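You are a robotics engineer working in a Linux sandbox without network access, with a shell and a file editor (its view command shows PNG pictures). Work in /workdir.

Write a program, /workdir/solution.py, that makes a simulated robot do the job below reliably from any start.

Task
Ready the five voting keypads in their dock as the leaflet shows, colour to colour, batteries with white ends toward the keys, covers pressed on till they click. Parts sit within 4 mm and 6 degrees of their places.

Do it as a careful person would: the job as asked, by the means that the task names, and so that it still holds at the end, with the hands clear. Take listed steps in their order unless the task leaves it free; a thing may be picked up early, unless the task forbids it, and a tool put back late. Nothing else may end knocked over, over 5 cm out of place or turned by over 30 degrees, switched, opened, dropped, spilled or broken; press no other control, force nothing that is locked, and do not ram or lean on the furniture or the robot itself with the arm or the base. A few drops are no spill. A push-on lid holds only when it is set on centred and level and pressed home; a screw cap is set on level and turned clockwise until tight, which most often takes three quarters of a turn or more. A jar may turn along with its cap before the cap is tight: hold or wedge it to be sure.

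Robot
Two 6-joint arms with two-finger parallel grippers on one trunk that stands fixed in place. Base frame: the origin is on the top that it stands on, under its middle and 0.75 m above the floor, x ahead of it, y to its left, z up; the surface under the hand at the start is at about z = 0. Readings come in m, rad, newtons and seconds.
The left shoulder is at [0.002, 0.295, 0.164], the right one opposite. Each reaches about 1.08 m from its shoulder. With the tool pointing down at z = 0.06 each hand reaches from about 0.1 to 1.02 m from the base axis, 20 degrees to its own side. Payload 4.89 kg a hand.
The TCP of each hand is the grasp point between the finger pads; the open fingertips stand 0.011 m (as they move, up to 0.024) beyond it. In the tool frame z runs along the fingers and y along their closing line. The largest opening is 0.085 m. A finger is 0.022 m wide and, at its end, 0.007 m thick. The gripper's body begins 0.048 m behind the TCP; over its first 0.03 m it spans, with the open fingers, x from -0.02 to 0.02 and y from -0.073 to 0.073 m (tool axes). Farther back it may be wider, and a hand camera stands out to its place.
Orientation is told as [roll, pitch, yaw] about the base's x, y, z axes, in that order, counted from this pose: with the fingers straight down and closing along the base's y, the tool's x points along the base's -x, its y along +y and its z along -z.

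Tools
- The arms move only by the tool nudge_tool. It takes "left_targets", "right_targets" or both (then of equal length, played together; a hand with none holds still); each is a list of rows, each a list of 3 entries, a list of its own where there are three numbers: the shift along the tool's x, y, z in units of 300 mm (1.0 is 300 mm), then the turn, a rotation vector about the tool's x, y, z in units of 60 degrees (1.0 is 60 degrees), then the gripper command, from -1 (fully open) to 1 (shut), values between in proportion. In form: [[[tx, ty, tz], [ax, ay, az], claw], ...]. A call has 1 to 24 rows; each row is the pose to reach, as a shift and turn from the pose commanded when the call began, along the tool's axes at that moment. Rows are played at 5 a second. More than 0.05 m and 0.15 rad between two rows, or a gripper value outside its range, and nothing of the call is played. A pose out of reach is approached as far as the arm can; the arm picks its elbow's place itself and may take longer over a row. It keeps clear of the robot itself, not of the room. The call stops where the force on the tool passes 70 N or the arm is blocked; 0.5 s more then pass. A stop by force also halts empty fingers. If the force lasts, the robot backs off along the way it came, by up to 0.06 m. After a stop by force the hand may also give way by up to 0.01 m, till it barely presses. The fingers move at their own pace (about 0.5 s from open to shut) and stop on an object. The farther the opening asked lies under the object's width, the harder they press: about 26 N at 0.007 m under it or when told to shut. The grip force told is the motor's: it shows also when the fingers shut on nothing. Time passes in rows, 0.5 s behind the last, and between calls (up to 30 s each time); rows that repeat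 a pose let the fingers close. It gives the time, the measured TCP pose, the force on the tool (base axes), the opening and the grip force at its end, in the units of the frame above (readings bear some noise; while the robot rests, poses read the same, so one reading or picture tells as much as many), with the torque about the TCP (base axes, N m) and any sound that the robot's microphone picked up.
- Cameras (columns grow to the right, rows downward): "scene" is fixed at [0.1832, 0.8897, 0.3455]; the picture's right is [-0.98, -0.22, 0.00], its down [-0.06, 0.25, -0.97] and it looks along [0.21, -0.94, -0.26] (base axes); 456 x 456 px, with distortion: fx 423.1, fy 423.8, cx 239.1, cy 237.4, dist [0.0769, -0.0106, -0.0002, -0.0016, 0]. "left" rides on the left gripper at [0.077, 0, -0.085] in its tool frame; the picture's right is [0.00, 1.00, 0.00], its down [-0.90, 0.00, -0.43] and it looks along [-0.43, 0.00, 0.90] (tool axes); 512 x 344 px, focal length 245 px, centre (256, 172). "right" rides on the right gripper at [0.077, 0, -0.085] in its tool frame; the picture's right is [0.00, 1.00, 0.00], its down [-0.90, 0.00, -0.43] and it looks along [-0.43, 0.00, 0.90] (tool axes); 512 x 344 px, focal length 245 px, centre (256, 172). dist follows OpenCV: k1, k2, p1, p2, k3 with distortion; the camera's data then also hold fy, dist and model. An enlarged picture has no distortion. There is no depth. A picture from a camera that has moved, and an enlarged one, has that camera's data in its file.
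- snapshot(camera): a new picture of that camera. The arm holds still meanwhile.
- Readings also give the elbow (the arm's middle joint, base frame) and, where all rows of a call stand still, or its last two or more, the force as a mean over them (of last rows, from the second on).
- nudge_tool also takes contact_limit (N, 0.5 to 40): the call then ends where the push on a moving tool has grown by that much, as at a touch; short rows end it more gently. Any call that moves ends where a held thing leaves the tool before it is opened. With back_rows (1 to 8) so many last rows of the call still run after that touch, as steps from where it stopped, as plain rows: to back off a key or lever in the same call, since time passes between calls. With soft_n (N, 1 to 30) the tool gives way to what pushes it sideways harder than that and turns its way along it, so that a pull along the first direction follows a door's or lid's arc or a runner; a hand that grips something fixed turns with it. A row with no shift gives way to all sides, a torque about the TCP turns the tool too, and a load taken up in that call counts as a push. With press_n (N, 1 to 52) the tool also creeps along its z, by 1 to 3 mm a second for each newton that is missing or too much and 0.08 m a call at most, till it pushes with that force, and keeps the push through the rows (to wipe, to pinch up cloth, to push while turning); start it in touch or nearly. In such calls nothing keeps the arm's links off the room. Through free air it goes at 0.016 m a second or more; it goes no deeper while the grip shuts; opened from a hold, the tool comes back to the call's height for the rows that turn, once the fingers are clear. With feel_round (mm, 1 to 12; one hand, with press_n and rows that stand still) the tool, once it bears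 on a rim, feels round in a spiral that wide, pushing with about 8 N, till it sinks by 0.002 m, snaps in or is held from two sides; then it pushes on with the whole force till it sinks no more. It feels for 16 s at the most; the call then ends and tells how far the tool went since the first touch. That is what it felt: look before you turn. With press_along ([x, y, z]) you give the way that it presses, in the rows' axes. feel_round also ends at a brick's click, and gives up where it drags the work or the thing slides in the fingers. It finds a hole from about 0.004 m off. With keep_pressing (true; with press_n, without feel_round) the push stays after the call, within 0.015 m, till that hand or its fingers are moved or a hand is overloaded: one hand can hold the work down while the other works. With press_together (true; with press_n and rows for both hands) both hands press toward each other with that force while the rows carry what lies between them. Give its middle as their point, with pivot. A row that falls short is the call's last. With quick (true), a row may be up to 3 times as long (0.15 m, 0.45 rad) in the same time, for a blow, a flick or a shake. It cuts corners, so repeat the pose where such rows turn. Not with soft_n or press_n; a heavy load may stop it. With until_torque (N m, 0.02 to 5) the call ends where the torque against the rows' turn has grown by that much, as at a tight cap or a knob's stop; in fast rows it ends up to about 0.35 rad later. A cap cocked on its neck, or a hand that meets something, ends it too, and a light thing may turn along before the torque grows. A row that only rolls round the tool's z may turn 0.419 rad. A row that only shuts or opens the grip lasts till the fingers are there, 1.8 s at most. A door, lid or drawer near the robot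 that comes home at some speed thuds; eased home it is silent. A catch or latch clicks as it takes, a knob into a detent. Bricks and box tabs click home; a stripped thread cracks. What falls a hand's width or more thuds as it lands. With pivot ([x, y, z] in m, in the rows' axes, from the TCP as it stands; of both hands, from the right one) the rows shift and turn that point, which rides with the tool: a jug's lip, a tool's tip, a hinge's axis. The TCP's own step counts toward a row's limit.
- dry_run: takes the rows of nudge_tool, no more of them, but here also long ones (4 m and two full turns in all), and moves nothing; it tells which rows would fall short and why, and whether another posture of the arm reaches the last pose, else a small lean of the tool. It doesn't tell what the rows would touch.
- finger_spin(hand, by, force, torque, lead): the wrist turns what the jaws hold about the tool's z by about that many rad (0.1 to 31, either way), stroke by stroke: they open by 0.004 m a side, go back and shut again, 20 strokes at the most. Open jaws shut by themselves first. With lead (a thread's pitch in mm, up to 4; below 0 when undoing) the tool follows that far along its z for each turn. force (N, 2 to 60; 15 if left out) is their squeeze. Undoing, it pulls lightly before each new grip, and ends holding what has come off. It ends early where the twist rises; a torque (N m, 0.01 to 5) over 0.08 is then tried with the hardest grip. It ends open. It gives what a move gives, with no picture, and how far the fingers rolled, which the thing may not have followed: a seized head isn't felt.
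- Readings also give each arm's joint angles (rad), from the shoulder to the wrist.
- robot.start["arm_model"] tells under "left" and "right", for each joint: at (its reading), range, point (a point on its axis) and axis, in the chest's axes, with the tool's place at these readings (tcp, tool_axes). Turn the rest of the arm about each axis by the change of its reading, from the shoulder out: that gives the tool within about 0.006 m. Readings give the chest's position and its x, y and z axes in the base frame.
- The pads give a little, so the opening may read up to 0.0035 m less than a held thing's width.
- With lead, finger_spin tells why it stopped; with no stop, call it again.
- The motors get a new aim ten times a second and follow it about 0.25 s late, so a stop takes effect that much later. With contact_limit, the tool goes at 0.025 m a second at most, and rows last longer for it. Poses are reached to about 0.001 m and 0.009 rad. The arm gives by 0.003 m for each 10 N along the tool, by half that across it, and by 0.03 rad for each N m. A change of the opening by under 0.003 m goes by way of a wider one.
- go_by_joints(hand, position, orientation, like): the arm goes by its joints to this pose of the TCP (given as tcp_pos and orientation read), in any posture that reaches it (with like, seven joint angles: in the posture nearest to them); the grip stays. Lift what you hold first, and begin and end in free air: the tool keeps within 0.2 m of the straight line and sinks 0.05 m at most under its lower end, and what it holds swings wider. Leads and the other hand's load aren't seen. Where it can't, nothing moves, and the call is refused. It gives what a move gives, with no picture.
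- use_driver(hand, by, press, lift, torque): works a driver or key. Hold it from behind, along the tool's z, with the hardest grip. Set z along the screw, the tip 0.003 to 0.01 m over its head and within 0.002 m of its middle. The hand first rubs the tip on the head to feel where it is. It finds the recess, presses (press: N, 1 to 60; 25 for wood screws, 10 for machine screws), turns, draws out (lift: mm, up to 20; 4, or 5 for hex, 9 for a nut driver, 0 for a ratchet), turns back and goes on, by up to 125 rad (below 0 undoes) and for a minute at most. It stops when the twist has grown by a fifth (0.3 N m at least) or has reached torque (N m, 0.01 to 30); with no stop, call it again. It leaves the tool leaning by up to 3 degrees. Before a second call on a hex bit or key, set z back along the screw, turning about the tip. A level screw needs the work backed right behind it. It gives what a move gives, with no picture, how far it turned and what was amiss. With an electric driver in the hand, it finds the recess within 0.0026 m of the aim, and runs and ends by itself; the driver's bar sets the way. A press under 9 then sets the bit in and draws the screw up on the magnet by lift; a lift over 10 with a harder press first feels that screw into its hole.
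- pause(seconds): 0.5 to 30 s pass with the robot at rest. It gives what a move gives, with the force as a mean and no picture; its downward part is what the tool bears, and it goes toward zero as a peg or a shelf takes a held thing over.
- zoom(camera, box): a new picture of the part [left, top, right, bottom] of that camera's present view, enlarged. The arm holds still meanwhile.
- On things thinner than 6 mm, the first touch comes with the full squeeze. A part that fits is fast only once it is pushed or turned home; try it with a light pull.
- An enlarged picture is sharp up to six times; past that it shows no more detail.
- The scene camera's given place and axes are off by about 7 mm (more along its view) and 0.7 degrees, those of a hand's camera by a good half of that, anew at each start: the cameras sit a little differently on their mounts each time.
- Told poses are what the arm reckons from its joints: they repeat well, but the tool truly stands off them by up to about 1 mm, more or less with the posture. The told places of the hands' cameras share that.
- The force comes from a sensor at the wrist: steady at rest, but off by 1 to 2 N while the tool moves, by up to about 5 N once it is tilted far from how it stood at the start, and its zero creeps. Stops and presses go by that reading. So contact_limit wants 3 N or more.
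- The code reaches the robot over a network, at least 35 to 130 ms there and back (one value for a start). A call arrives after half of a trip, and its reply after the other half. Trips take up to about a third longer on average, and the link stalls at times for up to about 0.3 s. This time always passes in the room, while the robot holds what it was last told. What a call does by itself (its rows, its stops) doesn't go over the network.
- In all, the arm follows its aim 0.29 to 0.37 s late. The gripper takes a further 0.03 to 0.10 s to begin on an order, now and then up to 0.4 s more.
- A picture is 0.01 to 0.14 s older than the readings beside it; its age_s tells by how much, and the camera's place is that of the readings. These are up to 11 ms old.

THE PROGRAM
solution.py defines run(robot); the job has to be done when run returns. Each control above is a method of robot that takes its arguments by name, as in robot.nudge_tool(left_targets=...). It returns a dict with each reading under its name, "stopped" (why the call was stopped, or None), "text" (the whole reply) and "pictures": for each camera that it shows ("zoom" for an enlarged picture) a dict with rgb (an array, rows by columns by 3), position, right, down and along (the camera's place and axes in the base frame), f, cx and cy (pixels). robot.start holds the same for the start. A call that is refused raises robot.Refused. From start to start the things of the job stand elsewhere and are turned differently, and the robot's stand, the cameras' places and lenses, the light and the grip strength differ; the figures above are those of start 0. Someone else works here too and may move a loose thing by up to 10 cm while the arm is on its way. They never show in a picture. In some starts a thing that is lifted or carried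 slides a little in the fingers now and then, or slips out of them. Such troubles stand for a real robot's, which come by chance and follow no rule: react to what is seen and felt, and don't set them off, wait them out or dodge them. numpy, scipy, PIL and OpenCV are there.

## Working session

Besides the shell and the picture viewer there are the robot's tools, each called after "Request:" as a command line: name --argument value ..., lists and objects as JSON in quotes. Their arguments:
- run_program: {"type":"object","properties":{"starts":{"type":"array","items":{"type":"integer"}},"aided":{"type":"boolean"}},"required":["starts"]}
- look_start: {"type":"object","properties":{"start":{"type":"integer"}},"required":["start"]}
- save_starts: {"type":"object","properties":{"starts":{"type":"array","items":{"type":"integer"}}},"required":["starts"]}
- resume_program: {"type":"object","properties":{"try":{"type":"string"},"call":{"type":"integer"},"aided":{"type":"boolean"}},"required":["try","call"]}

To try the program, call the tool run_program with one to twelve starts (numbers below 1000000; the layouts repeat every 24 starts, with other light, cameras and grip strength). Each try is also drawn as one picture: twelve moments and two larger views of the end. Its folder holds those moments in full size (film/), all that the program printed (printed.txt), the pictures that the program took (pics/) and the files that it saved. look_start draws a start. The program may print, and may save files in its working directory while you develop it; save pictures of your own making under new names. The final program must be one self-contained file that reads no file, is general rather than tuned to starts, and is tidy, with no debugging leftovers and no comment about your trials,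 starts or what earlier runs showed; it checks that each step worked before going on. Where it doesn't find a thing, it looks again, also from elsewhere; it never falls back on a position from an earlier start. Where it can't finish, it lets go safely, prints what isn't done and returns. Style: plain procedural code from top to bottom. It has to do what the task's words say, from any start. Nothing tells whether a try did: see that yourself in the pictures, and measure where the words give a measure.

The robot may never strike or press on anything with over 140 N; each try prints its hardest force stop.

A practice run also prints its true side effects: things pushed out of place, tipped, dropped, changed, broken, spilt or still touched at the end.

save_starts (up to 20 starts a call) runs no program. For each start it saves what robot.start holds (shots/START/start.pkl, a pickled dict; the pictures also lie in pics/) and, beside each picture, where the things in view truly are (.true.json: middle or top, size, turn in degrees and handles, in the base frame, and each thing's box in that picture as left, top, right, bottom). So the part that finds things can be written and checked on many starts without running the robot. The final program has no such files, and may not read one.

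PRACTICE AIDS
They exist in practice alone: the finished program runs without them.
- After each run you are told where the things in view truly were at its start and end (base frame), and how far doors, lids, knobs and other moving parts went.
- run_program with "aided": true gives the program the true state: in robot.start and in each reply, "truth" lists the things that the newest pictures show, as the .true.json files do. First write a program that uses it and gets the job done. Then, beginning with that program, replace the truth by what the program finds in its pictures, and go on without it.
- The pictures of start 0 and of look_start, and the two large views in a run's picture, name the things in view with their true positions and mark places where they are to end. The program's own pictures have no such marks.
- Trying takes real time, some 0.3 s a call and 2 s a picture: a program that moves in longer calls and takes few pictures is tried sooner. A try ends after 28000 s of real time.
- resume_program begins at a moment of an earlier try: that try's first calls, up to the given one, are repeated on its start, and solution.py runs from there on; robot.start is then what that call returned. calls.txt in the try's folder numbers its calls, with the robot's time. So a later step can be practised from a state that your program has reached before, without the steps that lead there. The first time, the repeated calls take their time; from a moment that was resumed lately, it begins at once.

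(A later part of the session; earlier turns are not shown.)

View /workdir/tmp/a.png

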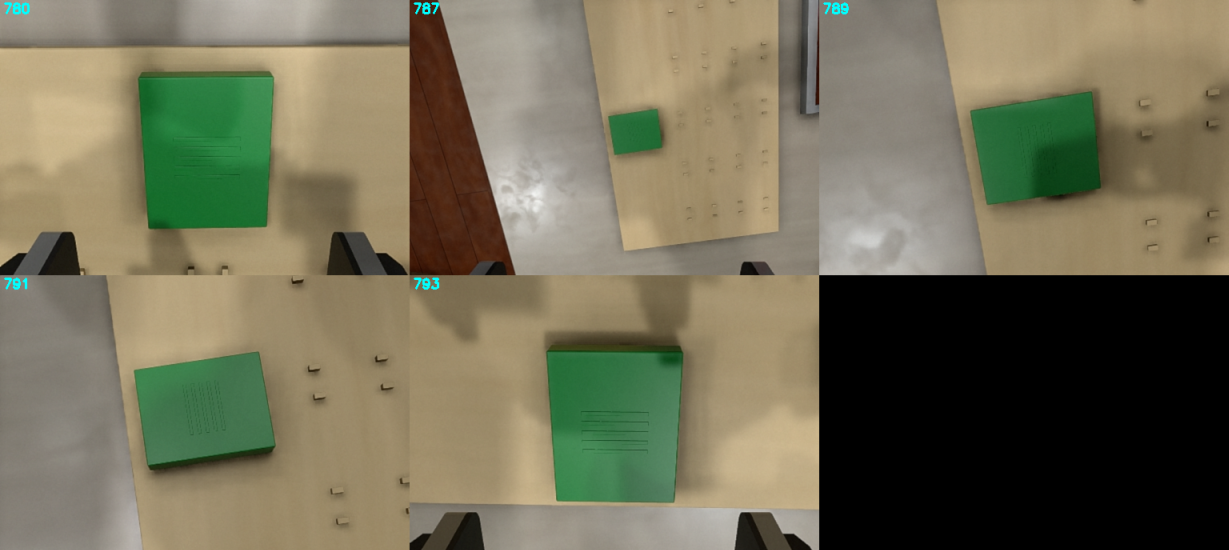

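```bash
cd /workdir && wc -l src/*.py && cat src/a_head.py src/b_geom.py
```

```text
   34 src/a_head.py
   56 src/b_geom.py
  415 src/c_vision.py
  417 src/d_arms.py
  312 src/e_survey.py
  156 src/f_pick.py
  188 src/g_place.py
  120 src/z_run.py
 1698 total
"""Ready five voting keypads in their dock: keypads, then batteries, then covers.

Lengths are in metres, angles in radians, poses are 4 x 4 matrices in the base frame.
A part's frame has its origin under its middle, x along its length and z up; x points
to a keypad's display, to a battery's white end, and from the dock's tags to its far side.
"""
from collections import Counter
from itertools import product
from types import SimpleNamespace

import cv2
import numpy as np
from scipy.optimize import least_squares, linprog
from scipy.spatial.transform import Rotation

MM = 0.001

# ---------------------------------------------------------------- the things

COLOURS = ("red", "yellow", "green", "blue", "orange")
# Middle of the hue, its half range (degrees), and the saturations at which blobs are cut out.
HUES = {"red": (-2, 13, (0.6, 0.45, 0.3)), "orange": (22, 10, (0.65, 0.52, 0.4)),
        "yellow": (51, 10, (0.72, 0.58, 0.44)), "green": (135, 28, (0.5, 0.35, 0.22)),
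        "blue": (224, 15, (0.6, 0.45, 0.33)), "teal": (181, 13, (0.58, 0.42, 0.3))}
SIZE = {"keypad": np.array([136, 50, 26]) * MM, "cover": np.array([64, 50, 10.3]) * MM,
        "battery": np.array([50, 14, 14]) * MM, "dock": np.array([170, 370, 18]) * MM}
BAY_Y = {colour: (2 - i) * 74 * MM for i, colour in enumerate(COLOURS)}
TAG_X, BAY_X, BAY_FLOOR = -73.9 * MM, 6.8 * MM, 8 * MM
WELL_X, WELL_FLOOR, SLOT_Y = -34 * MM, 4.5 * MM, 9.4 * MM
SHOULDER_Z, NECK_Z = 15.5 * MM, 19.7 * MM
WHITE_FROM, BATTERY_R = 12.05 * MM, 7 * MM
BOARD_Z = 8 * MM
BOARDS = (((0.354, 0.23), 3 * MM), ((0.354, 0.162), 0))  # size, and the height of the pegs on it
SURE = {"keypad": 0.75, "cover": 0.72, "battery": 0.72}  # share of edge points that a right fit explains


# ---------------------------------------------------------------- geometry

def frame(position=(0, 0, 0), turn=(0, 0, 0)):
    """A pose from a position and a rotation vector."""
    pose = np.eye(4)
    pose[:3, :3] = Rotation.from_rotvec(turn).as_matrix()
    pose[:3, 3] = position
    return pose


def level(x, y, z, yaw):
    return frame((x, y, z), (0, 0, yaw))


def carry(pose, points):
    return np.asarray(points) @ pose[:3, :3].T + pose[:3, 3]


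def raised(pose, height):
    return frame((0, 0, height)) @ pose


def yaw_of(pose):
    return np.arctan2(pose[1, 0], pose[0, 0])


def turn_of(pose):
    return Rotation.from_matrix(pose[:3, :3]).as_rotvec()


def offset(a, b):
    """Shift and rotation vector that lead from pose a to pose b, in the axes of a."""
    between = np.linalg.inv(a) @ b
    return np.r_[between[:3, 3], turn_of(between)]


def shifted(pose, step):
    return pose @ frame(step[:3], step[3:])


def wrap(angle):
    return (angle + np.pi) % (2 * np.pi) - np.pi


def box_corners(x0, x1, half_y, z0, z1):
    return np.array([(x, y, z) for x in (x0, x1) for y in (-half_y, half_y) for z in (z0, z1)])


def corners(kind):
    length, width, height = SIZE[kind]
    if kind == "keypad":
        return np.vstack([box_corners(0, length / 2, width / 2, 0, height),
                          box_corners(-length / 2, 0, width / 2, 0, SHOULDER_Z)])
    return box_corners(-length / 2, length / 2, width / 2, 0, height)
```

```bash
cd /workdir && cat src/c_vision.py
```

```text
# ---------------------------------------------------------------- pictures

def make_view(picture, pose):
    """A picture with its camera's pose (x right, y down, z ahead) and its colour planes."""
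    rgb = cv2.GaussianBlur(picture["rgb"].astype(np.float32), (0, 0), 0.7)
    hue, saturation, value = cv2.split(cv2.cvtColor(cv2.GaussianBlur(rgb, (0, 0), 0.8), cv2.COLOR_RGB2HSV))
    return SimpleNamespace(rgb=rgb, hue=hue, saturation=saturation, value=value, pose=pose, f=picture["f"],
                           centre=np.array([picture["cx"], picture["cy"]]) - 0.5, planes={},
                           hidden=np.zeros(hue.shape, np.uint8))


def project(view, points):
    local = (np.asarray(points) - view.pose[:3, 3]) @ view.pose[:3, :3]
    return local[..., :2] / np.maximum(local[..., 2:], MM) * view.f + view.centre


def on_plane(view, pixels, z):
    rays = np.c_[(pixels - view.centre) / view.f, np.ones(len(pixels))] @ view.pose[:3, :3].T
    return view.pose[:3, 3] + rays * (z - view.pose[2, 3]) / np.minimum(rays[:, 2:], -0.05)


def pixel_size(view, point):
    return np.linalg.norm(point - view.pose[:3, 3]) / view.f


def in_sight(view, pixels, margin=2):
    rows, columns = view.hue.shape
    u, v = np.round(pixels).astype(int).T
    inside = (u >= margin) & (u < columns - margin) & (v >= margin) & (v < rows - margin)
    return inside & (view.hidden[np.clip(v, 0, rows - 1), np.clip(u, 0, columns - 1)] == 0)


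def hide(view, points, mask=None):
    """Mark the outline of these points as covered, in the view's own mask or in the given one."""
    outline = np.clip(project(view, points), -5000, 5000).astype(np.int32)
    cv2.fillConvexPoly(view.hidden if mask is None else mask, cv2.convexHull(outline), 1)


def plane(view, name):
    """How white each pixel is, or how much it has of the named colour."""
    if name not in view.planes:
        if name == "white":
            view.planes[name] = view.rgb.min(axis=2)
        else:
            tint = cv2.cvtColor(np.float32([[[HUES[name][0] % 360, 1, 1]]]), cv2.COLOR_HSV2RGB)[0, 0]
            tint -= tint.mean()
            view.planes[name] = view.rgb @ (tint / np.linalg.norm(tint))
    return view.planes[name]


def sample(image, pixels):
    pixels = np.float32(pixels).reshape(-1, pixels.shape[-2], 2)
    return cv2.remap(image, pixels, None, cv2.INTER_CUBIC, borderMode=cv2.BORDER_REPLICATE)


def colour_mask(view, colour, saturation):
    middle, spread, _ = HUES[colour]
    return ((abs((view.hue - middle + 180) % 360 - 180) < spread) & (view.saturation > saturation)
            & (view.value * view.saturation > 9))


def patch_pixels(view, pose, x0, x1, y0, y1, z):
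    """Where a grid on a flat patch of a part shows in the picture."""
    grid = [(x, y, z) for x in np.linspace(x0, x1, 9) for y in np.linspace(y0, y1, 7)]
    return project(view, carry(pose, grid))


def patch_values(view, image, pose, *patch):
    pixels = patch_pixels(view, pose, *patch)
    u, v = np.round(pixels[in_sight(view, pixels)]).astype(int).T
    return image[v, u] if len(u) else np.zeros(1)


# ---------------------------------------------------------------- fitting outlines to edges

def rectangle(shade, x0, x1, y0, y1, z, sides="xXyY", hole=False):
    """Points on a rectangle's sides (given in mm), their tangents, and the way into the shade."""
    ends = {"x": ((x0, y0), (x0, y1), (1, 0)), "X": ((x1, y0), (x1, y1), (-1, 0)),
            "y": ((x0, y0), (x1, y0), (0, 1)), "Y": ((x0, y1), (x1, y1), (0, -1))}
    rows = []
    for start, end, inward in (np.array(ends[side], float) for side in sides):
        length = np.linalg.norm(end - start)
        tangent = (end - start) / length
        for along in np.linspace(2.2, length - 2.2, int(np.clip(length / 3, 3, 16))):
            rows.append([*(start + tangent * along) * MM, z * MM, *tangent, 0, *(-inward if hole else inward), 0])
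    return shade, np.array(rows)


def dock_edges():
    return [rectangle(colour, TAG_X / MM - 7.35, TAG_X / MM + 7.35, y / MM - 25, y / MM + 25, 18.2)
            for colour, y in BAY_Y.items()]


def bay_edges():
    return [rectangle("white", BAY_X / MM - 69, BAY_X / MM + 69, y / MM - 25.9, y / MM + 25.9, 18, hole=True)
            for y in BAY_Y.values()]


def keypad_edges(colour):
    keys = [rectangle("white", x, x + 10.15, y, y + 16.1, 27) for x in (5.75, 20.27, 34.8) for y in (-18.05, 1.95)]
    return keys + [rectangle("white", 49.2, 62.5, -18.15, 18.15, 26.55),
                   rectangle(colour, 0, 67.7, -24.7, 24.7, 25, "XyY"),
                   rectangle(colour, -60, -8.25, -17.05, 17.05, 19.1, hole=True),
                   rectangle(colour, -67.9, 0, -24.9, 24.9, 14.35, "xyY")]


def cover_edges(colour, eye):
    """The top face, and the foot of each side that shows from eye, a point in the cover's frame."""
    facing = [side for side, out in zip("xXyY", np.outer(eye[:2] / SIZE["cover"][:2], (-1, 1)).flat) if out > 0.5]
    return [rectangle(colour, -31.8, 31.8, -24.8, 24.8, z, sides) for z, sides in ((10.3, "xXyY"), (0.2, facing)) if sides]


def battery_edges(eye):
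    """The teal sleeve and the start of the white end as they show from eye, a point in the battery's frame."""
    axis = np.array([0, 0, BATTERY_R])
    sight = (eye - axis)[1:]
    facing, half = np.arctan2(sight[1], sight[0]), np.arccos(BATTERY_R / np.linalg.norm(sight))

    def out(angle):
        return np.array([0, np.cos(angle), np.sin(angle)])

    def ring(x, radius, middle):
        return [[*(axis + out(angle) * radius + (x, 0, 0)), *out(angle + np.pi / 2), 1, 0, 0]
                for angle in middle + np.linspace(-0.8, 0.8, 10)]

    sides = [[*(axis + out(angle) * BATTERY_R + (x, 0, 0)), 1, 0, 0, *-out(angle)]
             for angle in (facing - half, facing + half) for x in np.linspace(-22, 9.5, 14) * MM]
    foot = ring(-24.8 * MM, 6.5 * MM, facing + (np.pi if eye[0] < -25 * MM else 0))
    return [("teal", np.array(sides + foot)), ("white", np.array(ring(WHITE_FROM, 7.3 * MM, facing)))]


def edges_of(kind, colour, view, pose):
    eye = carry(np.linalg.inv(pose), view.pose[:3, 3])
    if kind == "battery":
        return battery_edges(eye)
    if kind == "keypad":
        return keypad_edges(colour)
    if kind == "cover":
        return cover_edges(colour, eye)
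    return dock_edges() + (bay_edges() if kind == "empty dock" else [])


def match_edges(view, pose, edges, reach):
    """Seek each edge point up to reach from where the pose puts it.

    Returns the points that were found, their pixels, their normals, and how many were in sight.
    """
    radius = max(reach / pixel_size(view, pose[:3, 3]), 1.8)
    steps = np.arange(-radius - 1.5, radius + 1.6, 0.5)
    found, looked = [np.zeros((0, 7))], 0
    for shade, rows in edges:
        points = rows[:, :3]
        pixels = project(view, carry(pose, points))
        tangent = project(view, carry(pose, points + rows[:, 3:6] * 0.1 * MM)) - pixels
        inward = project(view, carry(pose, points + rows[:, 6:9] * 0.1 * MM)) - pixels
        tangent /= np.linalg.norm(tangent, axis=1, keepdims=True) + 1e-12
        normal = tangent[:, ::-1] * (1, -1)
        normal *= np.where((normal * inward).sum(axis=1, keepdims=True) < 0, -1, 1)
        line = pixels[:, None] + normal[:, None] * steps[:, None]
        profile = np.mean([sample(plane(view, shade), line + tangent[:, None] * k) for k in (-1.5, 0, 1.5)], axis=0)
        rise, at = profile[:, 2:] - profile[:, :-2], steps[1:-1]
        peaks = (rise[:, 1:-1] >= rise[:, :-2]) & (rise[:, 1:-1] > rise[:, 2:])
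        score = np.where(peaks, rise[:, 1:-1], 0) * np.exp(-0.5 * (at[1:-1] / radius) ** 2)
        best, each = score.argmax(axis=1) + 1, np.arange(len(points))
        before, peak, after = (rise[each, best + k] for k in (-1, 0, 1))
        place = at[best] + 0.25 * (before - after) / np.minimum(before - 2 * peak + after, -1e-6)
        seen = in_sight(view, pixels, 4)
        good = seen & (score.max(axis=1) > 1.2)
        found.append(np.c_[points, pixels + normal * place[:, None], normal][good])
        looked += seen.sum()
    found = np.vstack(found)
    return found[:, :3], found[:, 3:5], found[:, 5:], looked


def edge_gaps(view, pose, match):
    """How far each found edge lies from the model's, in pixels."""
    points, pixels, normals, _ = match
    return ((project(view, carry(pose, points)) - pixels) * normals).sum(axis=1)


def robust_gaps(views, pose, matches, scales):
    """All gaps in units of their scale, with the wide ones toned down."""
    gaps = np.concatenate([edge_gaps(view, pose, match) / scale for view, match, scale in zip(views, matches, scales)])
    return np.sign(gaps) * np.sqrt(np.log1p(gaps ** 2))


def agreement(view, pose, match):
    """The share of the edge points in sight that lie on an edge of the picture."""
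    near = max(0.35 * MM / pixel_size(view, pose[:3, 3]), 0.8)
    return (abs(edge_gaps(view, pose, match)) < near).sum() / max(match[3], 25)


def fit_pose(views, kind, colour, guess, slack, reach=3 * MM):
    """Refine a thing's pose on the edges in views; returns it with its worst agreement.

    slack tells how far the guess may be off, along and about the thing's own axes.
    """
    pivot = guess @ frame((0, 0, SIZE[kind.split()[-1]][2] / 2))
    back = np.linalg.inv(pivot) @ guess
    slack, step, pose = np.asarray(slack), np.zeros(6), guess
    for share in (1, 0.7, 0.4, 0.25, 0.15):
        matches = [match_edges(view, pose, edges_of(kind, colour, view, pose), reach * share) for view in views]
        scales = [max(0.25 * reach * share / pixel_size(view, pose[:3, 3]), 0.5) for view in views]

        def misfit(trial):
            return np.r_[robust_gaps(views, shifted(pivot, trial * slack) @ back, matches, scales), trial]

        step = least_squares(misfit, step, method="lm", max_nfev=120).x
        pose = shifted(pivot, step * slack) @ back
    return pose, min(agreement(view, pose, match) for view, match in zip(views, matches))


# ---------------------------------------------------------------- finding things

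def blobs(view, colour):
    """Outlines of the patches of a colour that lie wholly in sight, from bold to pale cuts."""
    for saturation in HUES[colour][2]:
        mask = colour_mask(view, colour, saturation).astype(np.uint8)
        mask = cv2.morphologyEx(mask, cv2.MORPH_CLOSE, np.ones((3, 3), np.uint8))
        mask = cv2.morphologyEx(mask, cv2.MORPH_OPEN, np.ones((3, 3), np.uint8))
        for contour in cv2.findContours(mask, cv2.RETR_EXTERNAL, cv2.CHAIN_APPROX_NONE)[0]:
            if len(contour) > 30 and in_sight(view, contour[:, 0], 1).mean() > 0.97:
                yield cv2.convexHull(contour)[:, 0].astype(float)


def ground_rectangle(view, outline, z):
    """Middle, length, width and heading of the rectangle round an outline laid onto height z."""
    middle, (length, width), degrees = cv2.minAreaRect(np.float32(on_plane(view, outline, z)[:, :2]))
    if length < width:
        length, width, degrees = width, length, degrees + 90
    return np.array(middle), length, width, np.radians(degrees)


def fit_outline(view, outline, points, guess):
    """Slide and turn a solid until its silhouette matches an outline; returns pose and misfit."""
    angles = np.linspace(0, 2 * np.pi, 24, endpoint=False)
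    ways = np.array([np.cos(angles), np.sin(angles)])
    extent = (outline @ ways).max(axis=0) + 0.5
    scale = pixel_size(view, guess[:3, 3]) / MM

    def pose_at(step):
        return guess @ level(*step[:3] * MM, step[3] / 50)

    def misfit(step):
        return np.r_[((project(view, carry(pose_at(step), points)) @ ways).max(axis=0) - extent) * scale, step[2] / 3]

    best = least_squares(misfit, np.zeros(4), method="lm", max_nfev=60)
    return pose_at(best.x), np.sqrt(np.mean(best.fun ** 2)) * MM


def whiteness(view, pose, *patch):
    return np.mean(patch_values(view, plane(view, "white"), pose, *np.array(patch) * MM))


def guess_battery(view, outline):
    middle, length, width, yaw = ground_rectangle(view, outline, 0.011)
    if not (0.029 < length < 0.052 and 0.009 < width < 0.021):
        return []
    return [level(*middle, 0.004, yaw + flip) @ frame((6.6 * MM, 0, 0)) for flip in (0, np.pi)]


def guess_box(view, outline):
    """Kind and rough pose of a keypad or cover with this outline, if it is one."""
    middle, length, width, yaw = ground_rectangle(view, outline, 0.015)
    if 0.115 < length < 0.18 and 0.04 < width < 0.09:
        poses = [level(*middle, 0.003, yaw + flip) for flip in (0, np.pi)]
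        kind, poses = "keypad", [max(poses, key=lambda pose: whiteness(view, pose, 10, 60, -15, 15, 26))]
    elif 0.052 < length < 0.09 and 0.04 < width < 0.075:
        kind, poses = "cover", [level(*middle, 0.003, yaw + flip) for flip in (0, np.pi / 2)]
    else:
        return None, None
    pose, misfit = min((fit_outline(view, outline, corners(kind), pose) for pose in poses), key=lambda fit: fit[1])
    return (kind, pose) if misfit < 3.5 * MM else (None, None)


def white_end_shows(view, pose):
    """How much more the +x end of a battery looks like a white cap than the ground behind it."""
    white = plane(view, "white")

    def capped(middle):
        cap, left, right = (np.median(patch_values(view, white, pose, *np.array([middle - 3, middle + 3, *rest]) * MM))
                            for rest in ((-2.5, 2.5, 13.5), (8, 9.5, 7), (-9.5, -8, 7)))
        return (2 * cap - min(left, right)) / (np.median(white) + 10)

    return capped(17.5) - capped(-31)


def resting(kind, pose):
    """How a thing at this place lies on the table and the boards, and whether it straddles an edge."""
    flat = level(*carry(pose, (0, 0, SIZE[kind][2] / 2))[:2], 0, yaw_of(pose))
    half_x, half_y, height = SIZE[kind] / (2, 2, 1)
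    across = [0] if kind == "battery" else np.linspace(-half_y, half_y, 13)
    base = np.array([(x, y, 0) for x in np.linspace(-half_x, half_x, 33) for y in across])
    prisms = np.array([TABLE] + [[*board[:6], BOARD_Z] for board in world.boards])
    ground = np.where(level_gaps(carry(flat, base), prisms) < 0, prisms[:, 6:], 0).max(axis=0)
    if np.ptp(ground) == 0:
        return raised(flat, ground[0]), False
    weight_x = 8 * MM if kind == "keypad" else 0
    slopes = (-0.35, 0.35), (0, 0) if kind == "battery" else (-0.35, 0.35)
    z, rise_x, rise_y = linprog((1, weight_x, 0), -np.c_[np.ones(len(base)), base[:, :2]], -ground,
                                bounds=((0, None), *slopes)).x
    return flat @ frame((0, 0, z + height / 2), (rise_y, -rise_x, 0)) @ frame((0, 0, -height / 2)), True


def make_thing(kind, colour, pose, quality, fallen):
    """A part on the table. A fallen one may lie askew or on top of others."""
    return SimpleNamespace(kind=kind, colour=colour, pose=pose, quality=quality, fallen=fallen, seated=False)


def fit_lying(view, kind, colour, pose):
    """Fit a loose thing to a view, taking its height and slope from what it lies on."""
    for reach in (4 * MM, 2 * MM):
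        middle = carry(pose, (0, 0, SIZE[kind][2] / 2))
        pose, straddles = resting(kind, pose)
        sight = middle - view.pose[:3, 3]
        pose[:2, 3] += sight[:2] / sight[2] * (pose[2, 3] + SIZE[kind][2] / 2 - middle[2])
        rise, slope = (1.2 * MM, 0.05) if straddles else (0.5 * MM, 0.015)
        slack = (4 * MM, 4 * MM, 1e-4, 1e-4, slope, 0.15) if kind == "battery" else (4 * MM, 4 * MM, rise, slope, slope, 0.1)
        pose, quality = fit_pose([view], kind, colour, pose, slack, reach)
    return make_thing(kind, colour, pose, quality, fallen=False)


def things_in(view):
    """All keypads, covers and batteries that lie wholly in the view."""
    things = []
    for colour in HUES:
        for outline in blobs(view, colour):
            if any(thing.colour == colour and thing.quality > 0.7 and cv2.pointPolygonTest(
                    np.float32(outline), project(view, thing.pose[:3, 3]).tolist(), True) > -3 for thing in things):
                continue
            if colour == "teal":
                kind, poses = "battery", guess_battery(view, outline)
                pose = max(poses, key=lambda pose: white_end_shows(view, pose), default=None)
            else:
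                kind, pose = guess_box(view, outline)
            if pose is not None:
                things.append(fit_lying(view, kind, colour, pose))
    return distinct([thing for thing in things if thing.quality > 0.5])


def overlap(a, b):
    """Whether two sightings of one colour take up the same place."""
    apart = 0.013 if a.kind == "battery" else 0.05
    return a.colour == b.colour and np.linalg.norm(a.pose[:2, 3] - b.pose[:2, 3]) < apart


def distinct(things):
    """Of several sightings of one thing, keep the best. Half a keypad can pass for a cover."""
    kept = []
    for thing in sorted(things, key=lambda thing: (thing.kind != "keypad", -thing.quality)):
        if not any(overlap(thing, other) or (thing.kind != "battery" and name_of(thing) == name_of(other))
                   for other in kept):
            kept.append(thing)
    return kept


def name_of(thing):
    return "battery" if thing.kind == "battery" else f"{thing.colour} {thing.kind}"


def from_above(view, image, chart, z):
    """An image laid onto the level plane at height z, and where on that chart the view sees the plane."""
    steps = (np.arange(chart.count) - (chart.count - 1) / 2) * chart.cell
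    x, y = np.meshgrid(steps + chart.middle[0], steps + chart.middle[1])
    pixels = project(view, np.c_[x.ravel(), y.ravel(), np.full(x.size, z)])
    shown, laid = in_sight(view, pixels), np.zeros(x.size, np.float32)
    u, v = np.round(pixels[shown]).astype(int).T
    laid[shown] = image[v, u]
    return laid.reshape(x.shape), shown.reshape(x.shape)


def best_rectangle(scores, chart, size, rim=0.0):
    """The rectangle that covers the highest scores on a chart, with low ones in a rim round it.

    Returns its merit, its mean score, its pose, and its corners on the chart.
    """
    centre = (chart.count - 1) / 2

    def best_at(degrees):
        turn = cv2.getRotationMatrix2D((centre, centre), degrees, 1)
        turned = cv2.warpAffine(scores, turn, scores.shape)
        inner, outer = (cv2.blur(turned, tuple(int((side + extra) / chart.cell) | 1 for side in size))
                        for extra in (0, 2 * rim))
        _, merit, _, place = cv2.minMaxLoc(2 * inner - outer)
        return merit, inner[place[::-1]], degrees, tuple(cv2.invertAffineTransform(turn) @ (*place, 1))

    rough = max(best_at(degrees) for degrees in range(-90, 90, 5))[2]
    merit, mean, degrees, place = max(best_at(rough + change) for change in np.arange(-3, 3.1, 0.75))
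    pose = level(*chart.middle + (np.array(place) - centre) * chart.cell, 0, np.radians(degrees))
    return merit, mean, pose, np.int32(cv2.boxPoints((place, np.array(size) / chart.cell, degrees)))


def dock_in(views):
    """The dock's rough pose from the row of its colour tags, or None."""
    tags = []
    for view in views:
        for colour in COLOURS:
            for outline in blobs(view, colour):
                middle, length, width, yaw = ground_rectangle(view, outline, SIZE["dock"][2])
                if 0.042 < length < 0.058 and 0.007 < width < 0.021:
                    tags.append((colour, middle, yaw))
    best, best_count = None, 2
    for first, second in ((a, b) for a in tags for b in tags if BAY_Y[a[0]] > BAY_Y[b[0]]):
        across = first[1] - second[1]
        if abs(np.linalg.norm(across) - BAY_Y[first[0]] + BAY_Y[second[0]]) > 0.01:
            continue
        pose = level(*first[1], 0, np.arctan2(-across[0], across[1])) @ frame((-TAG_X, -BAY_Y[first[0]], 0))
        count = len({colour for colour, middle, yaw in tags if abs(np.cos(yaw - yaw_of(pose))) < 0.25
                     and np.linalg.norm(carry(pose, (TAG_X, BAY_Y[colour], 0))[:2] - middle) < 0.009})
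        count += np.linalg.norm(across) * (count > 2)
        if count > best_count:
            best, best_count = pose, count
    return best
```

```bash
cd /workdir && cat src/d_arms.py
```

```text
# ---------------------------------------------------------------- arms

DOWN = np.diag([-1.0, 1.0, -1.0, 1.0])
SHOULDER_HEIGHT, SIDE_STEP, WRIST, HAND = 0.164, 0.134, 0.1, 0.242
WIDEST, SHUT = 0.085, 0.0
PARKED = np.array([0.45, 2.58, 0.55, 0, 0, 0])

world = SimpleNamespace()


class Setback(Exception):
    """A step did not come off."""


def reading(arm, name):
    return np.array(world.reply[f"{arm.name}_{name}"])


def tool_pose(arm):
    turn = Rotation.from_euler("xyz", reading(arm, "orientation")).as_rotvec()
    return frame(reading(arm, "tcp_pos"), turn) @ DOWN


def camera_anchor(arm, picture):
    """The camera's told axes, set at the told TCP. The true camera is fixed to this frame."""
    axes = np.array([picture["right"], picture["down"], picture["along"]]).T
    return frame(reading(arm, "tcp_pos"), Rotation.from_matrix(axes).as_rotvec())


def make_arm(name, side):
    picture = world.robot.start["pictures"][name]
    arm = SimpleNamespace(name=name, side=side, opening=WIDEST, load=None, snapped=False,
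                          foot=np.array(world.robot.start["arm_model"][name]["point"][0][:2]))
    arm.aim, arm.lens = tool_pose(arm), {key: picture[key] for key in ("f", "cx", "cy")}
    anchor = camera_anchor(arm, picture)
    arm.eye = frame(carry(np.linalg.inv(anchor), picture["position"]))
    arm.mount = np.linalg.inv(arm.aim) @ anchor @ arm.eye
    arm.picture_size = np.array(picture["rgb"].shape[1::-1])
    return arm


def heading(arm, distance, bearing):
    return bearing + arm.side * np.arcsin(SIDE_STEP / max(distance, SIDE_STEP))


def station_of(arm, tool):
    """The wrist's distance and bearing from the arm's foot, and the tool's height, lean and spin."""
    x, y = (tool[:3, 3] - HAND * tool[:3, 2])[:2] - arm.foot
    distance, bearing = np.hypot(x, y), np.arctan2(y, x)
    local = level(0, 0, 0, -heading(arm, distance, bearing)) @ tool @ DOWN
    lean = np.cross((0, 0, 1), local[:3, 2]) / np.sinc(np.arccos(min(local[2, 2], 1)) / np.pi)
    return np.array([distance, bearing, tool[2, 3], *lean[:2], yaw_of(frame(turn=-lean) @ local)])


def tool_at(arm, station):
    distance, bearing, z, lean_x, lean_y, spin = station
    tool = level(0, 0, z, heading(arm, distance, bearing)) @ frame(turn=(lean_x, lean_y, 0))
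    tool = tool @ level(0, 0, 0, spin) @ DOWN
    tool[:2, 3] = arm.foot + distance * np.array([np.cos(bearing), np.sin(bearing)]) + HAND * tool[:2, 2]
    return tool


def within_reach(arm, tool):
    distance, _, z, _, pitch, spin = station_of(arm, tool)
    out = np.sqrt(max(distance ** 2 - SIDE_STEP ** 2, 0)) - WRIST * np.cos(pitch)
    up = z - HAND * tool[2, 2] + WRIST * np.sin(pitch) - SHOULDER_HEIGHT
    return out > 0.075 and 0.14 < np.hypot(out, up) < 0.785 and abs(spin) < 2.97


def tip_length(opening):
    """How far the fingertips stand beyond the TCP."""
    return np.interp(opening, np.array([17, 34, 51, 68, 85]) * MM, np.array([24.2, 23.1, 20.9, 16.9, 10.8]) * MM)


def hand_shape(opening):
    """Balls (x, y, z, radius) in the tool frame that outline fingers, gripper and camera."""
    fingers = [(x, side * (opening / 2 + out * MM), tip_length(opening) - up * MM, 0)
               for x in np.linspace(-11, 11, 5) * MM for side in (-1, 1)
               for out, up in ((0, 0), (7, 0), (7.5, 14), (10, 26), (24, 42))]
    body = [(0, -0.05, -0.07, 0.027), (0, 0.05, -0.07, 0.027), (0.077, 0, -0.098, 0.028), (-0.05, 0, -0.13, 0.02)]
    return np.array(fingers + body + [(0, 0, z, 0.045) for z in (-0.095, -0.15, -0.2, -0.26)])


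# ---------------------------------------------------------------- obstacles

def prism(pose, half_x, half_y, top, radius=0.0):
    return [pose[0, 3], pose[1, 3], yaw_of(pose), half_x, half_y, radius, top]


TABLE = prism(np.eye(4), 2, 2, 0)


def prisms_of(kind, pose):
    length, width, height = SIZE[kind]
    blocks = [(0, length, width, height)]
    if kind == "keypad":
        blocks = [(length / 4, length / 2, width, height), (-length / 4, length / 2, width, SHOULDER_Z),
                  (WELL_X, 58 * MM, 43.6 * MM, NECK_Z)]
    return [prism(pose @ frame((x, 0, top)), long / 2, wide / 2,
                  carry(pose, box_corners(x - long / 2, x + long / 2, wide / 2, 0, top))[:, 2].max())
            for x, long, wide, top in blocks]


def obstacles(*but):
    """All that stands on the table, as upright prisms."""
    things = [thing for thing in world.things if not any(thing is other for other in but)]
    return np.array(world.fixtures + world.boards + ([] if world.dock is None else prisms_of("dock", world.dock))
                    + [block for thing in things for block in prisms_of(thing.kind, thing.pose)])


def on_dock(thing):
    """Whether a thing reaches over the dock."""
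    return level_gaps(carry(thing.pose, corners(thing.kind)), np.array(prisms_of("dock", world.dock))).min() < -4 * MM


def shoulders(arm, tool):
    """Prisms round both upper arms, with this arm at tool and the other one parked and given a wide berth."""
    prisms = []
    for each in world.arms:
        distance, bearing = station_of(arm, tool)[:2] if each is arm else PARKED[:2] * (1, each.side)
        root, radius = level(*each.foot, 0, heading(each, distance, bearing)), 0.062 if each is arm else 0.08
        prisms += [prism(root @ frame((0, -each.side * SIDE_STEP, 0)), 0, 0, 0.6, radius), prism(root, 0, 0, 0.23, radius)]
    return np.array(prisms)


def level_gaps(points, prisms):
    """The level distance from each prism's wall to each point; below zero inside."""
    x, y, yaw, half_x, half_y, radius, _ = prisms.T[:, :, None]
    dx, dy = points[:, 0] - x, points[:, 1] - y
    along = abs(dx * np.cos(yaw) + dy * np.sin(yaw)) - half_x
    across = abs(dy * np.cos(yaw) - dx * np.sin(yaw)) - half_y
    return np.hypot(np.maximum(along, 0), np.maximum(across, 0)) + np.minimum(np.maximum(along, across), 0) - radius


def clearance(pose, balls, prisms):
    """The least level gap between balls that ride with a pose and the prisms that reach up to them."""
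    points, radii = carry(pose, balls[:, :3]), balls[:, 3]
    return np.where(points[:, 2] - radii < prisms[:, 6:] + MM, level_gaps(points, prisms) - radii, 1).min()


def fits(arm, tool):
    """Whether the arm can hold its tool there without meeting the robot or the leaflet."""
    if not within_reach(arm, tool):
        return False
    body = hand_shape(WIDEST)[-8:]
    return (clearance(tool, body, np.vstack([world.fixtures, shoulders(arm, tool)])) > 6 * MM
            and not any(arm is other and np.linalg.norm(offset(tool, pose) * (1, 1, 1, 0.05, 0.05, 0.05)) < 6 * MM
                        for other, pose in world.balked))


def moving_shape(arm):
    balls = hand_shape(arm.opening if arm.load is None else arm.load.width)
    if arm.load is None:
        return balls
    points = carry(arm.load.in_hand, corners(arm.load.thing.kind))
    return np.vstack([balls, np.c_[points, np.full(len(points), 5 * MM)]])


# ---------------------------------------------------------------- moving

def rows_to(arm, poses):
    claw = float(np.clip(1 - 2 * arm.opening / WIDEST, -1, 1))
    steps = [offset(arm.aim, pose) for pose in poses]
    return {f"{arm.name}_targets": [[(step[:3] / 0.3).tolist(), (step[3:] / np.radians(60)).tolist(), claw]
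                                    for step in steps]}


def play(arm, poses, **options):
    """Send the tool through these poses; returns why it was stopped, or None."""
    for first in range(0, len(poses), 22):
        part = poses[first:first + 22]
        try:
            world.reply = world.robot.nudge_tool(**rows_to(arm, part), **options)
        except world.robot.Refused as refusal:
            raise Setback(str(refusal)) from None
        arm.snapped |= any(sound in str(world.reply.get("heard")) for sound in ("snap", "click"))
        arm.aim = part[-1].copy()
        if world.reply["stopped"] or "press_n" in options:
            now = tool_pose(arm)
            arm.aim = now if np.linalg.norm(offset(arm.aim, now)[3:]) > 0.02 else frame(now[:3, 3], turn_of(arm.aim))
            return world.reply["stopped"]
    return None


def line(start, goal, step=0.04):
    """Evenly spaced poses on the straight way to goal."""
    way = offset(start, goal)
    count = int(np.ceil(max(np.linalg.norm(way[:3]) / step, np.linalg.norm(way[3:]) / 0.12, 1e-6)))
    return [shifted(start, way * k / count) for k in range(1, count + 1)]


def arc(arm, start, goal, sag, hop):
    """Poses round the arm's foot from start to goal, drawn in by sag and lifted by hop halfway."""
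    a, b = station_of(arm, start), station_of(arm, goal)
    poses, last, travelled = [], start, 0
    for share in np.linspace(0, 1, 161)[1:]:
        station = a + (b - a) * share
        station[0] = max(station[0] - sag * np.sin(np.pi * share), min(a[0], b[0], 0.32))
        station[2] += hop * np.sin(np.pi * share)
        pose = tool_at(arm, station)
        way = offset(last, pose)
        stride = max(np.linalg.norm(way[:3]) / 0.046, np.linalg.norm(way[3:]) / 0.138)
        if travelled + stride > 1:
            poses.append(last)
            travelled = 0
        last, travelled = pose, travelled + stride
    return poses + [goal]


def routes(arm, goal):
    """Ways through free air to goal that are clear of the room, the most direct first."""
    balls, prisms = moving_shape(arm), obstacles()
    a, b = station_of(arm, arm.aim), station_of(arm, goal)
    chord = (a[0] + b[0]) / 2 * (1 - np.cos((a[1] - b[1]) / 2))
    needed = min(0.012, clearance(arm.aim, balls, prisms) - MM, clearance(goal, balls, prisms) - MM)
    for sag, hop in ((chord, 0), (chord + 0.08, 0), (chord + 0.2, 0), (0, 0), (-0.08, 0), (chord, 0.05),
                     (chord + 0.2, 0.05), (-0.08, 0.1), (chord + 0.1, 0.2), (chord + 0.2, 0.35)):
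        poses = arc(arm, arm.aim, goal, sag, hop)
        if all(clearance(pose, balls, prisms) > needed and station_of(arm, pose)[0] < 0.93 for pose in poses):
            yield poses


def from_post(pose):
    """The level way to a pose from the nearest of the robot's posts: its mast and the arms' feet."""
    return min((pose[:2, 3] - post for post in [(0, 0)] + [arm.foot for arm in world.arms]), key=np.linalg.norm)


def outward(pose, distance):
    return frame((*from_post(pose) * distance / np.linalg.norm(from_post(pose)), 0)) @ pose


def near_robot(poses):
    return any(np.linalg.norm(from_post(pose)) < 0.3 for pose in poses)


def feasible(arm, poses):
    """Whether the robot can follow these poses without meeting itself."""
    return not near_robot(poses) or "every row is in reach" in world.robot.dry_run(**rows_to(arm, poses))["text"]


def check_hold(arm):
    """Raise a setback if a thing has left the fingers."""
    if arm.load and abs(reading(arm, "grip_width") - arm.load.width) > 5 * MM:
        thing, arm.load, world.spot = arm.load.thing, None, tool_pose(arm)[:3, 3]
        raise Setback(f"the {name_of(thing)} slipped out")


def follow(arm, poses, rest=2):
    """Move through free air and come to rest at the last pose."""
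    stopped = play(arm, poses + poses[-1:] * rest)
    miss = offset(poses[-1], tool_pose(arm))
    if np.linalg.norm(miss[:3]) > 2.5 * MM or np.linalg.norm(miss[3:]) > 0.016:
        arm.aim = tool_pose(arm)
    check_hold(arm)
    if stopped or np.linalg.norm(miss[:3]) > 0.012:
        raise Setback(f"the {arm.name} arm was held up")


def straight(arm, goal, rest=2):
    follow(arm, line(arm.aim, goal), rest)


def approach(arm, goal, *beyond):
    """Travel to goal, if the robot can get there and on through the poses beyond with room to spare."""
    checks = [*beyond, *(outward(pose, -6 * MM) for pose in beyond[::-1])]
    for _ in range(6):
        for way in routes(arm, goal):
            whole = len(way) <= 16 or not near_robot(way + checks)
            leg = way if whole else way[:-10][:20]
            if feasible(arm, leg + checks * whole):
                break
        else:
            break
        follow(arm, leg, rest=3 * whole)
        if whole:
            return True
    world.balked += [(arm, pose) for pose in (goal, *beyond)]
    return False


def travel(arm, goal):
    if not approach(arm, goal):
        raise Setback(f"the {arm.name} arm has no free way")


def rise(arm, height):
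    """Go up until the fingers and what they hold are at that height, aslant if the robot is in the way."""
    balls = moving_shape(arm)
    lack = height - (carry(arm.aim, balls[:, :3])[:, 2] - balls[:, 3]).min()
    for slant in (0, 0.3, 0.7, 1.5) if lack > 0 else ():
        goal = outward(raised(arm.aim, lack), slant * lack)
        if feasible(arm, [goal]):
            return straight(arm, goal, rest=0)


def correct(arm, goal, tolerance):
    """Take out what friction in the joints leaves of the level error at goal."""
    error = tool_pose(arm)[:2, 3] - goal[:2, 3]
    if np.linalg.norm(error) > tolerance:
        arm.aim = frame((*error * 0.8, 0)) @ arm.aim
        straight(arm, goal, rest=1)


def feel_way(arm, goal, limit):
    """Go slowly to goal, or until the hand touches something; returns how far it stayed short."""
    play(arm, line(arm.aim, goal, 3 * MM) + [goal], contact_limit=limit)
    return offset(tool_pose(arm), goal)[2]


def press(arm, force):
    play(arm, [arm.aim] * 8, press_n=force)


def wiggle(arm, radius):
    """Bear down lightly and circle outward, so that a part that sits on a rim finds its way in."""
    share = np.linspace(0, 1, 21)[1:]
    spiral = radius * np.minimum(1.6 * share, 1) * np.exp(5j * np.pi * share)
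    play(arm, [frame((step.real, step.imag, 0)) @ arm.aim for step in spiral] + [arm.aim] * 2, press_n=4)


def set_fingers(arm, opening):
    arm.opening = opening
    play(arm, [arm.aim] * 2)
    return float(reading(arm, "grip_width"))


def park(arm):
    """Swing an arm round to the back, where it leaves the whole table to the other."""
    goal = tool_at(arm, PARKED * (1, arm.side, 1, 1, 1, 1))
    if np.linalg.norm(goal[:3, 3] - arm.aim[:3, 3]) > 0.05:
        distance, bearing, _, _, _, spin = station_of(arm, arm.aim)
        travel(arm, tool_at(arm, (np.clip(distance, 0.33, 0.42), bearing, 0.4, 0, 0, 0.7 * spin)))
        follow(arm, arc(arm, arm.aim, goal, 0, 0), rest=0)


def take_turn(arm):
    """Only one arm works over the table at a time."""
    for other in world.arms:
        if other is not arm:
            park(other)
    world.busy = arm


# ---------------------------------------------------------------- looking

def look(arm, points=None, box=None, at_load=False):
    """A view from the hand's camera, enlarged to the given points or box."""
    if points is not None:
        wide = SimpleNamespace(pose=tool_pose(arm) @ arm.mount, f=arm.lens["f"],
                               centre=np.array([arm.lens["cx"], arm.lens["cy"]]))
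        pixels = np.clip(project(wide, points), 0, arm.picture_size)
        size = arm.picture_size * np.clip((np.ptp(pixels, axis=0) / arm.picture_size).max(), 0.2, 1)
        corner = np.clip((pixels.min(axis=0) + pixels.max(axis=0) - size) / 2, 0, arm.picture_size - size)
        box = np.r_[corner, corner + size].round().astype(int).tolist()
    if box is None or box[2] - box[0] > 0.95 * arm.picture_size[0]:
        picture = world.robot.snapshot(camera=arm.name)["pictures"][arm.name]
    else:
        picture = world.robot.zoom(camera=arm.name, box=box)["pictures"]["zoom"]
    anchor = camera_anchor(arm, picture)
    view = make_view(picture, anchor @ arm.eye)
    view.arm, view.anchor, view.tool = arm, anchor, tool_pose(arm)
    opening = float(reading(arm, "grip_width"))
    for side in (-1, 1):
        finger = [(x * half * MM, side * (opening / 2 + out * MM), tip_length(opening) - up * MM) for x in (-1, 1)
                  for half, out, up in ((12, -0.3, -1), (12, 8.5, -1), (13, -0.3, 38), (15, 28, 42))]
        knuckle = [(x * 0.021, side * y, z) for x in (-1, 1)
                   for y, z in ((0, -0.05), (opening / 2 + 0.02, -0.01), (0.075, -0.05), (opening / 2, -0.014))]
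        hide(view, carry(view.tool, finger))
        hide(view, carry(view.tool, knuckle))
    if arm.load and not at_load:
        hide(view, around(arm.load.thing.kind, view.tool @ arm.load.in_hand, 2.5 * MM))
    return view


def around(kind, pose, margin):
    half_x, half_y, _ = SIZE[kind] / 2 + margin
    return carry(pose, box_corners(-half_x, half_x, half_y, 0, SIZE[kind][2]))


def overlook(arm, spot, distance, attitude):
    """The tool pose, turned like attitude, whose camera sees spot from distance, clear of the fingers."""
    tool = attitude.copy()
    tool[:3, 3] = spot - tool[:3, :3] @ (arm.mount[:3, 3] + distance * np.array([-0.16, 0, 0.987]))
    return tool


def pointing_down(yaw, pitch=0.0):
    return level(0, 0, 0, yaw) @ frame(turn=(0, pitch, 0)) @ DOWN


def roomy(arm, tool):
    return fits(arm, tool) and clearance(tool, moving_shape(arm), obstacles()) > 0.01


def free_arms():
    """The arms that may move next, the working one first. One that holds a thing keeps its turn."""
    return [world.busy] + [arm for arm in world.arms if arm is not world.busy and not world.busy.load]


def look_at(spot, distance, half, unlike=None):
    """A view of the square round a spot from wherever a hand can get to, or None.

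    Given the view unlike, it is taken from another side than that one.
    """
    square = spot + box_corners(-half, half, half, 0, 0)
    for arm, pitch, yaw in product(free_arms(), (0.15, 0.55, -0.25, 0.85), (0, 0.8, -0.8, 1.6, -1.6, 2.6, -2.6)):
        facing = heading(arm, *station_of(arm, frame(spot) @ DOWN)[:2])
        tool = overlook(arm, spot, distance, pointing_down(facing + yaw, pitch))
        apart = np.inf if unlike is None else np.linalg.norm((tool @ arm.mount - unlike.pose)[:3, 3])
        if apart > 0.35 * distance and roomy(arm, tool):
            take_turn(arm)
            arm.opening = SHUT if arm.load else WIDEST
            if approach(arm, tool):
                return look(arm, square)
    return None
```

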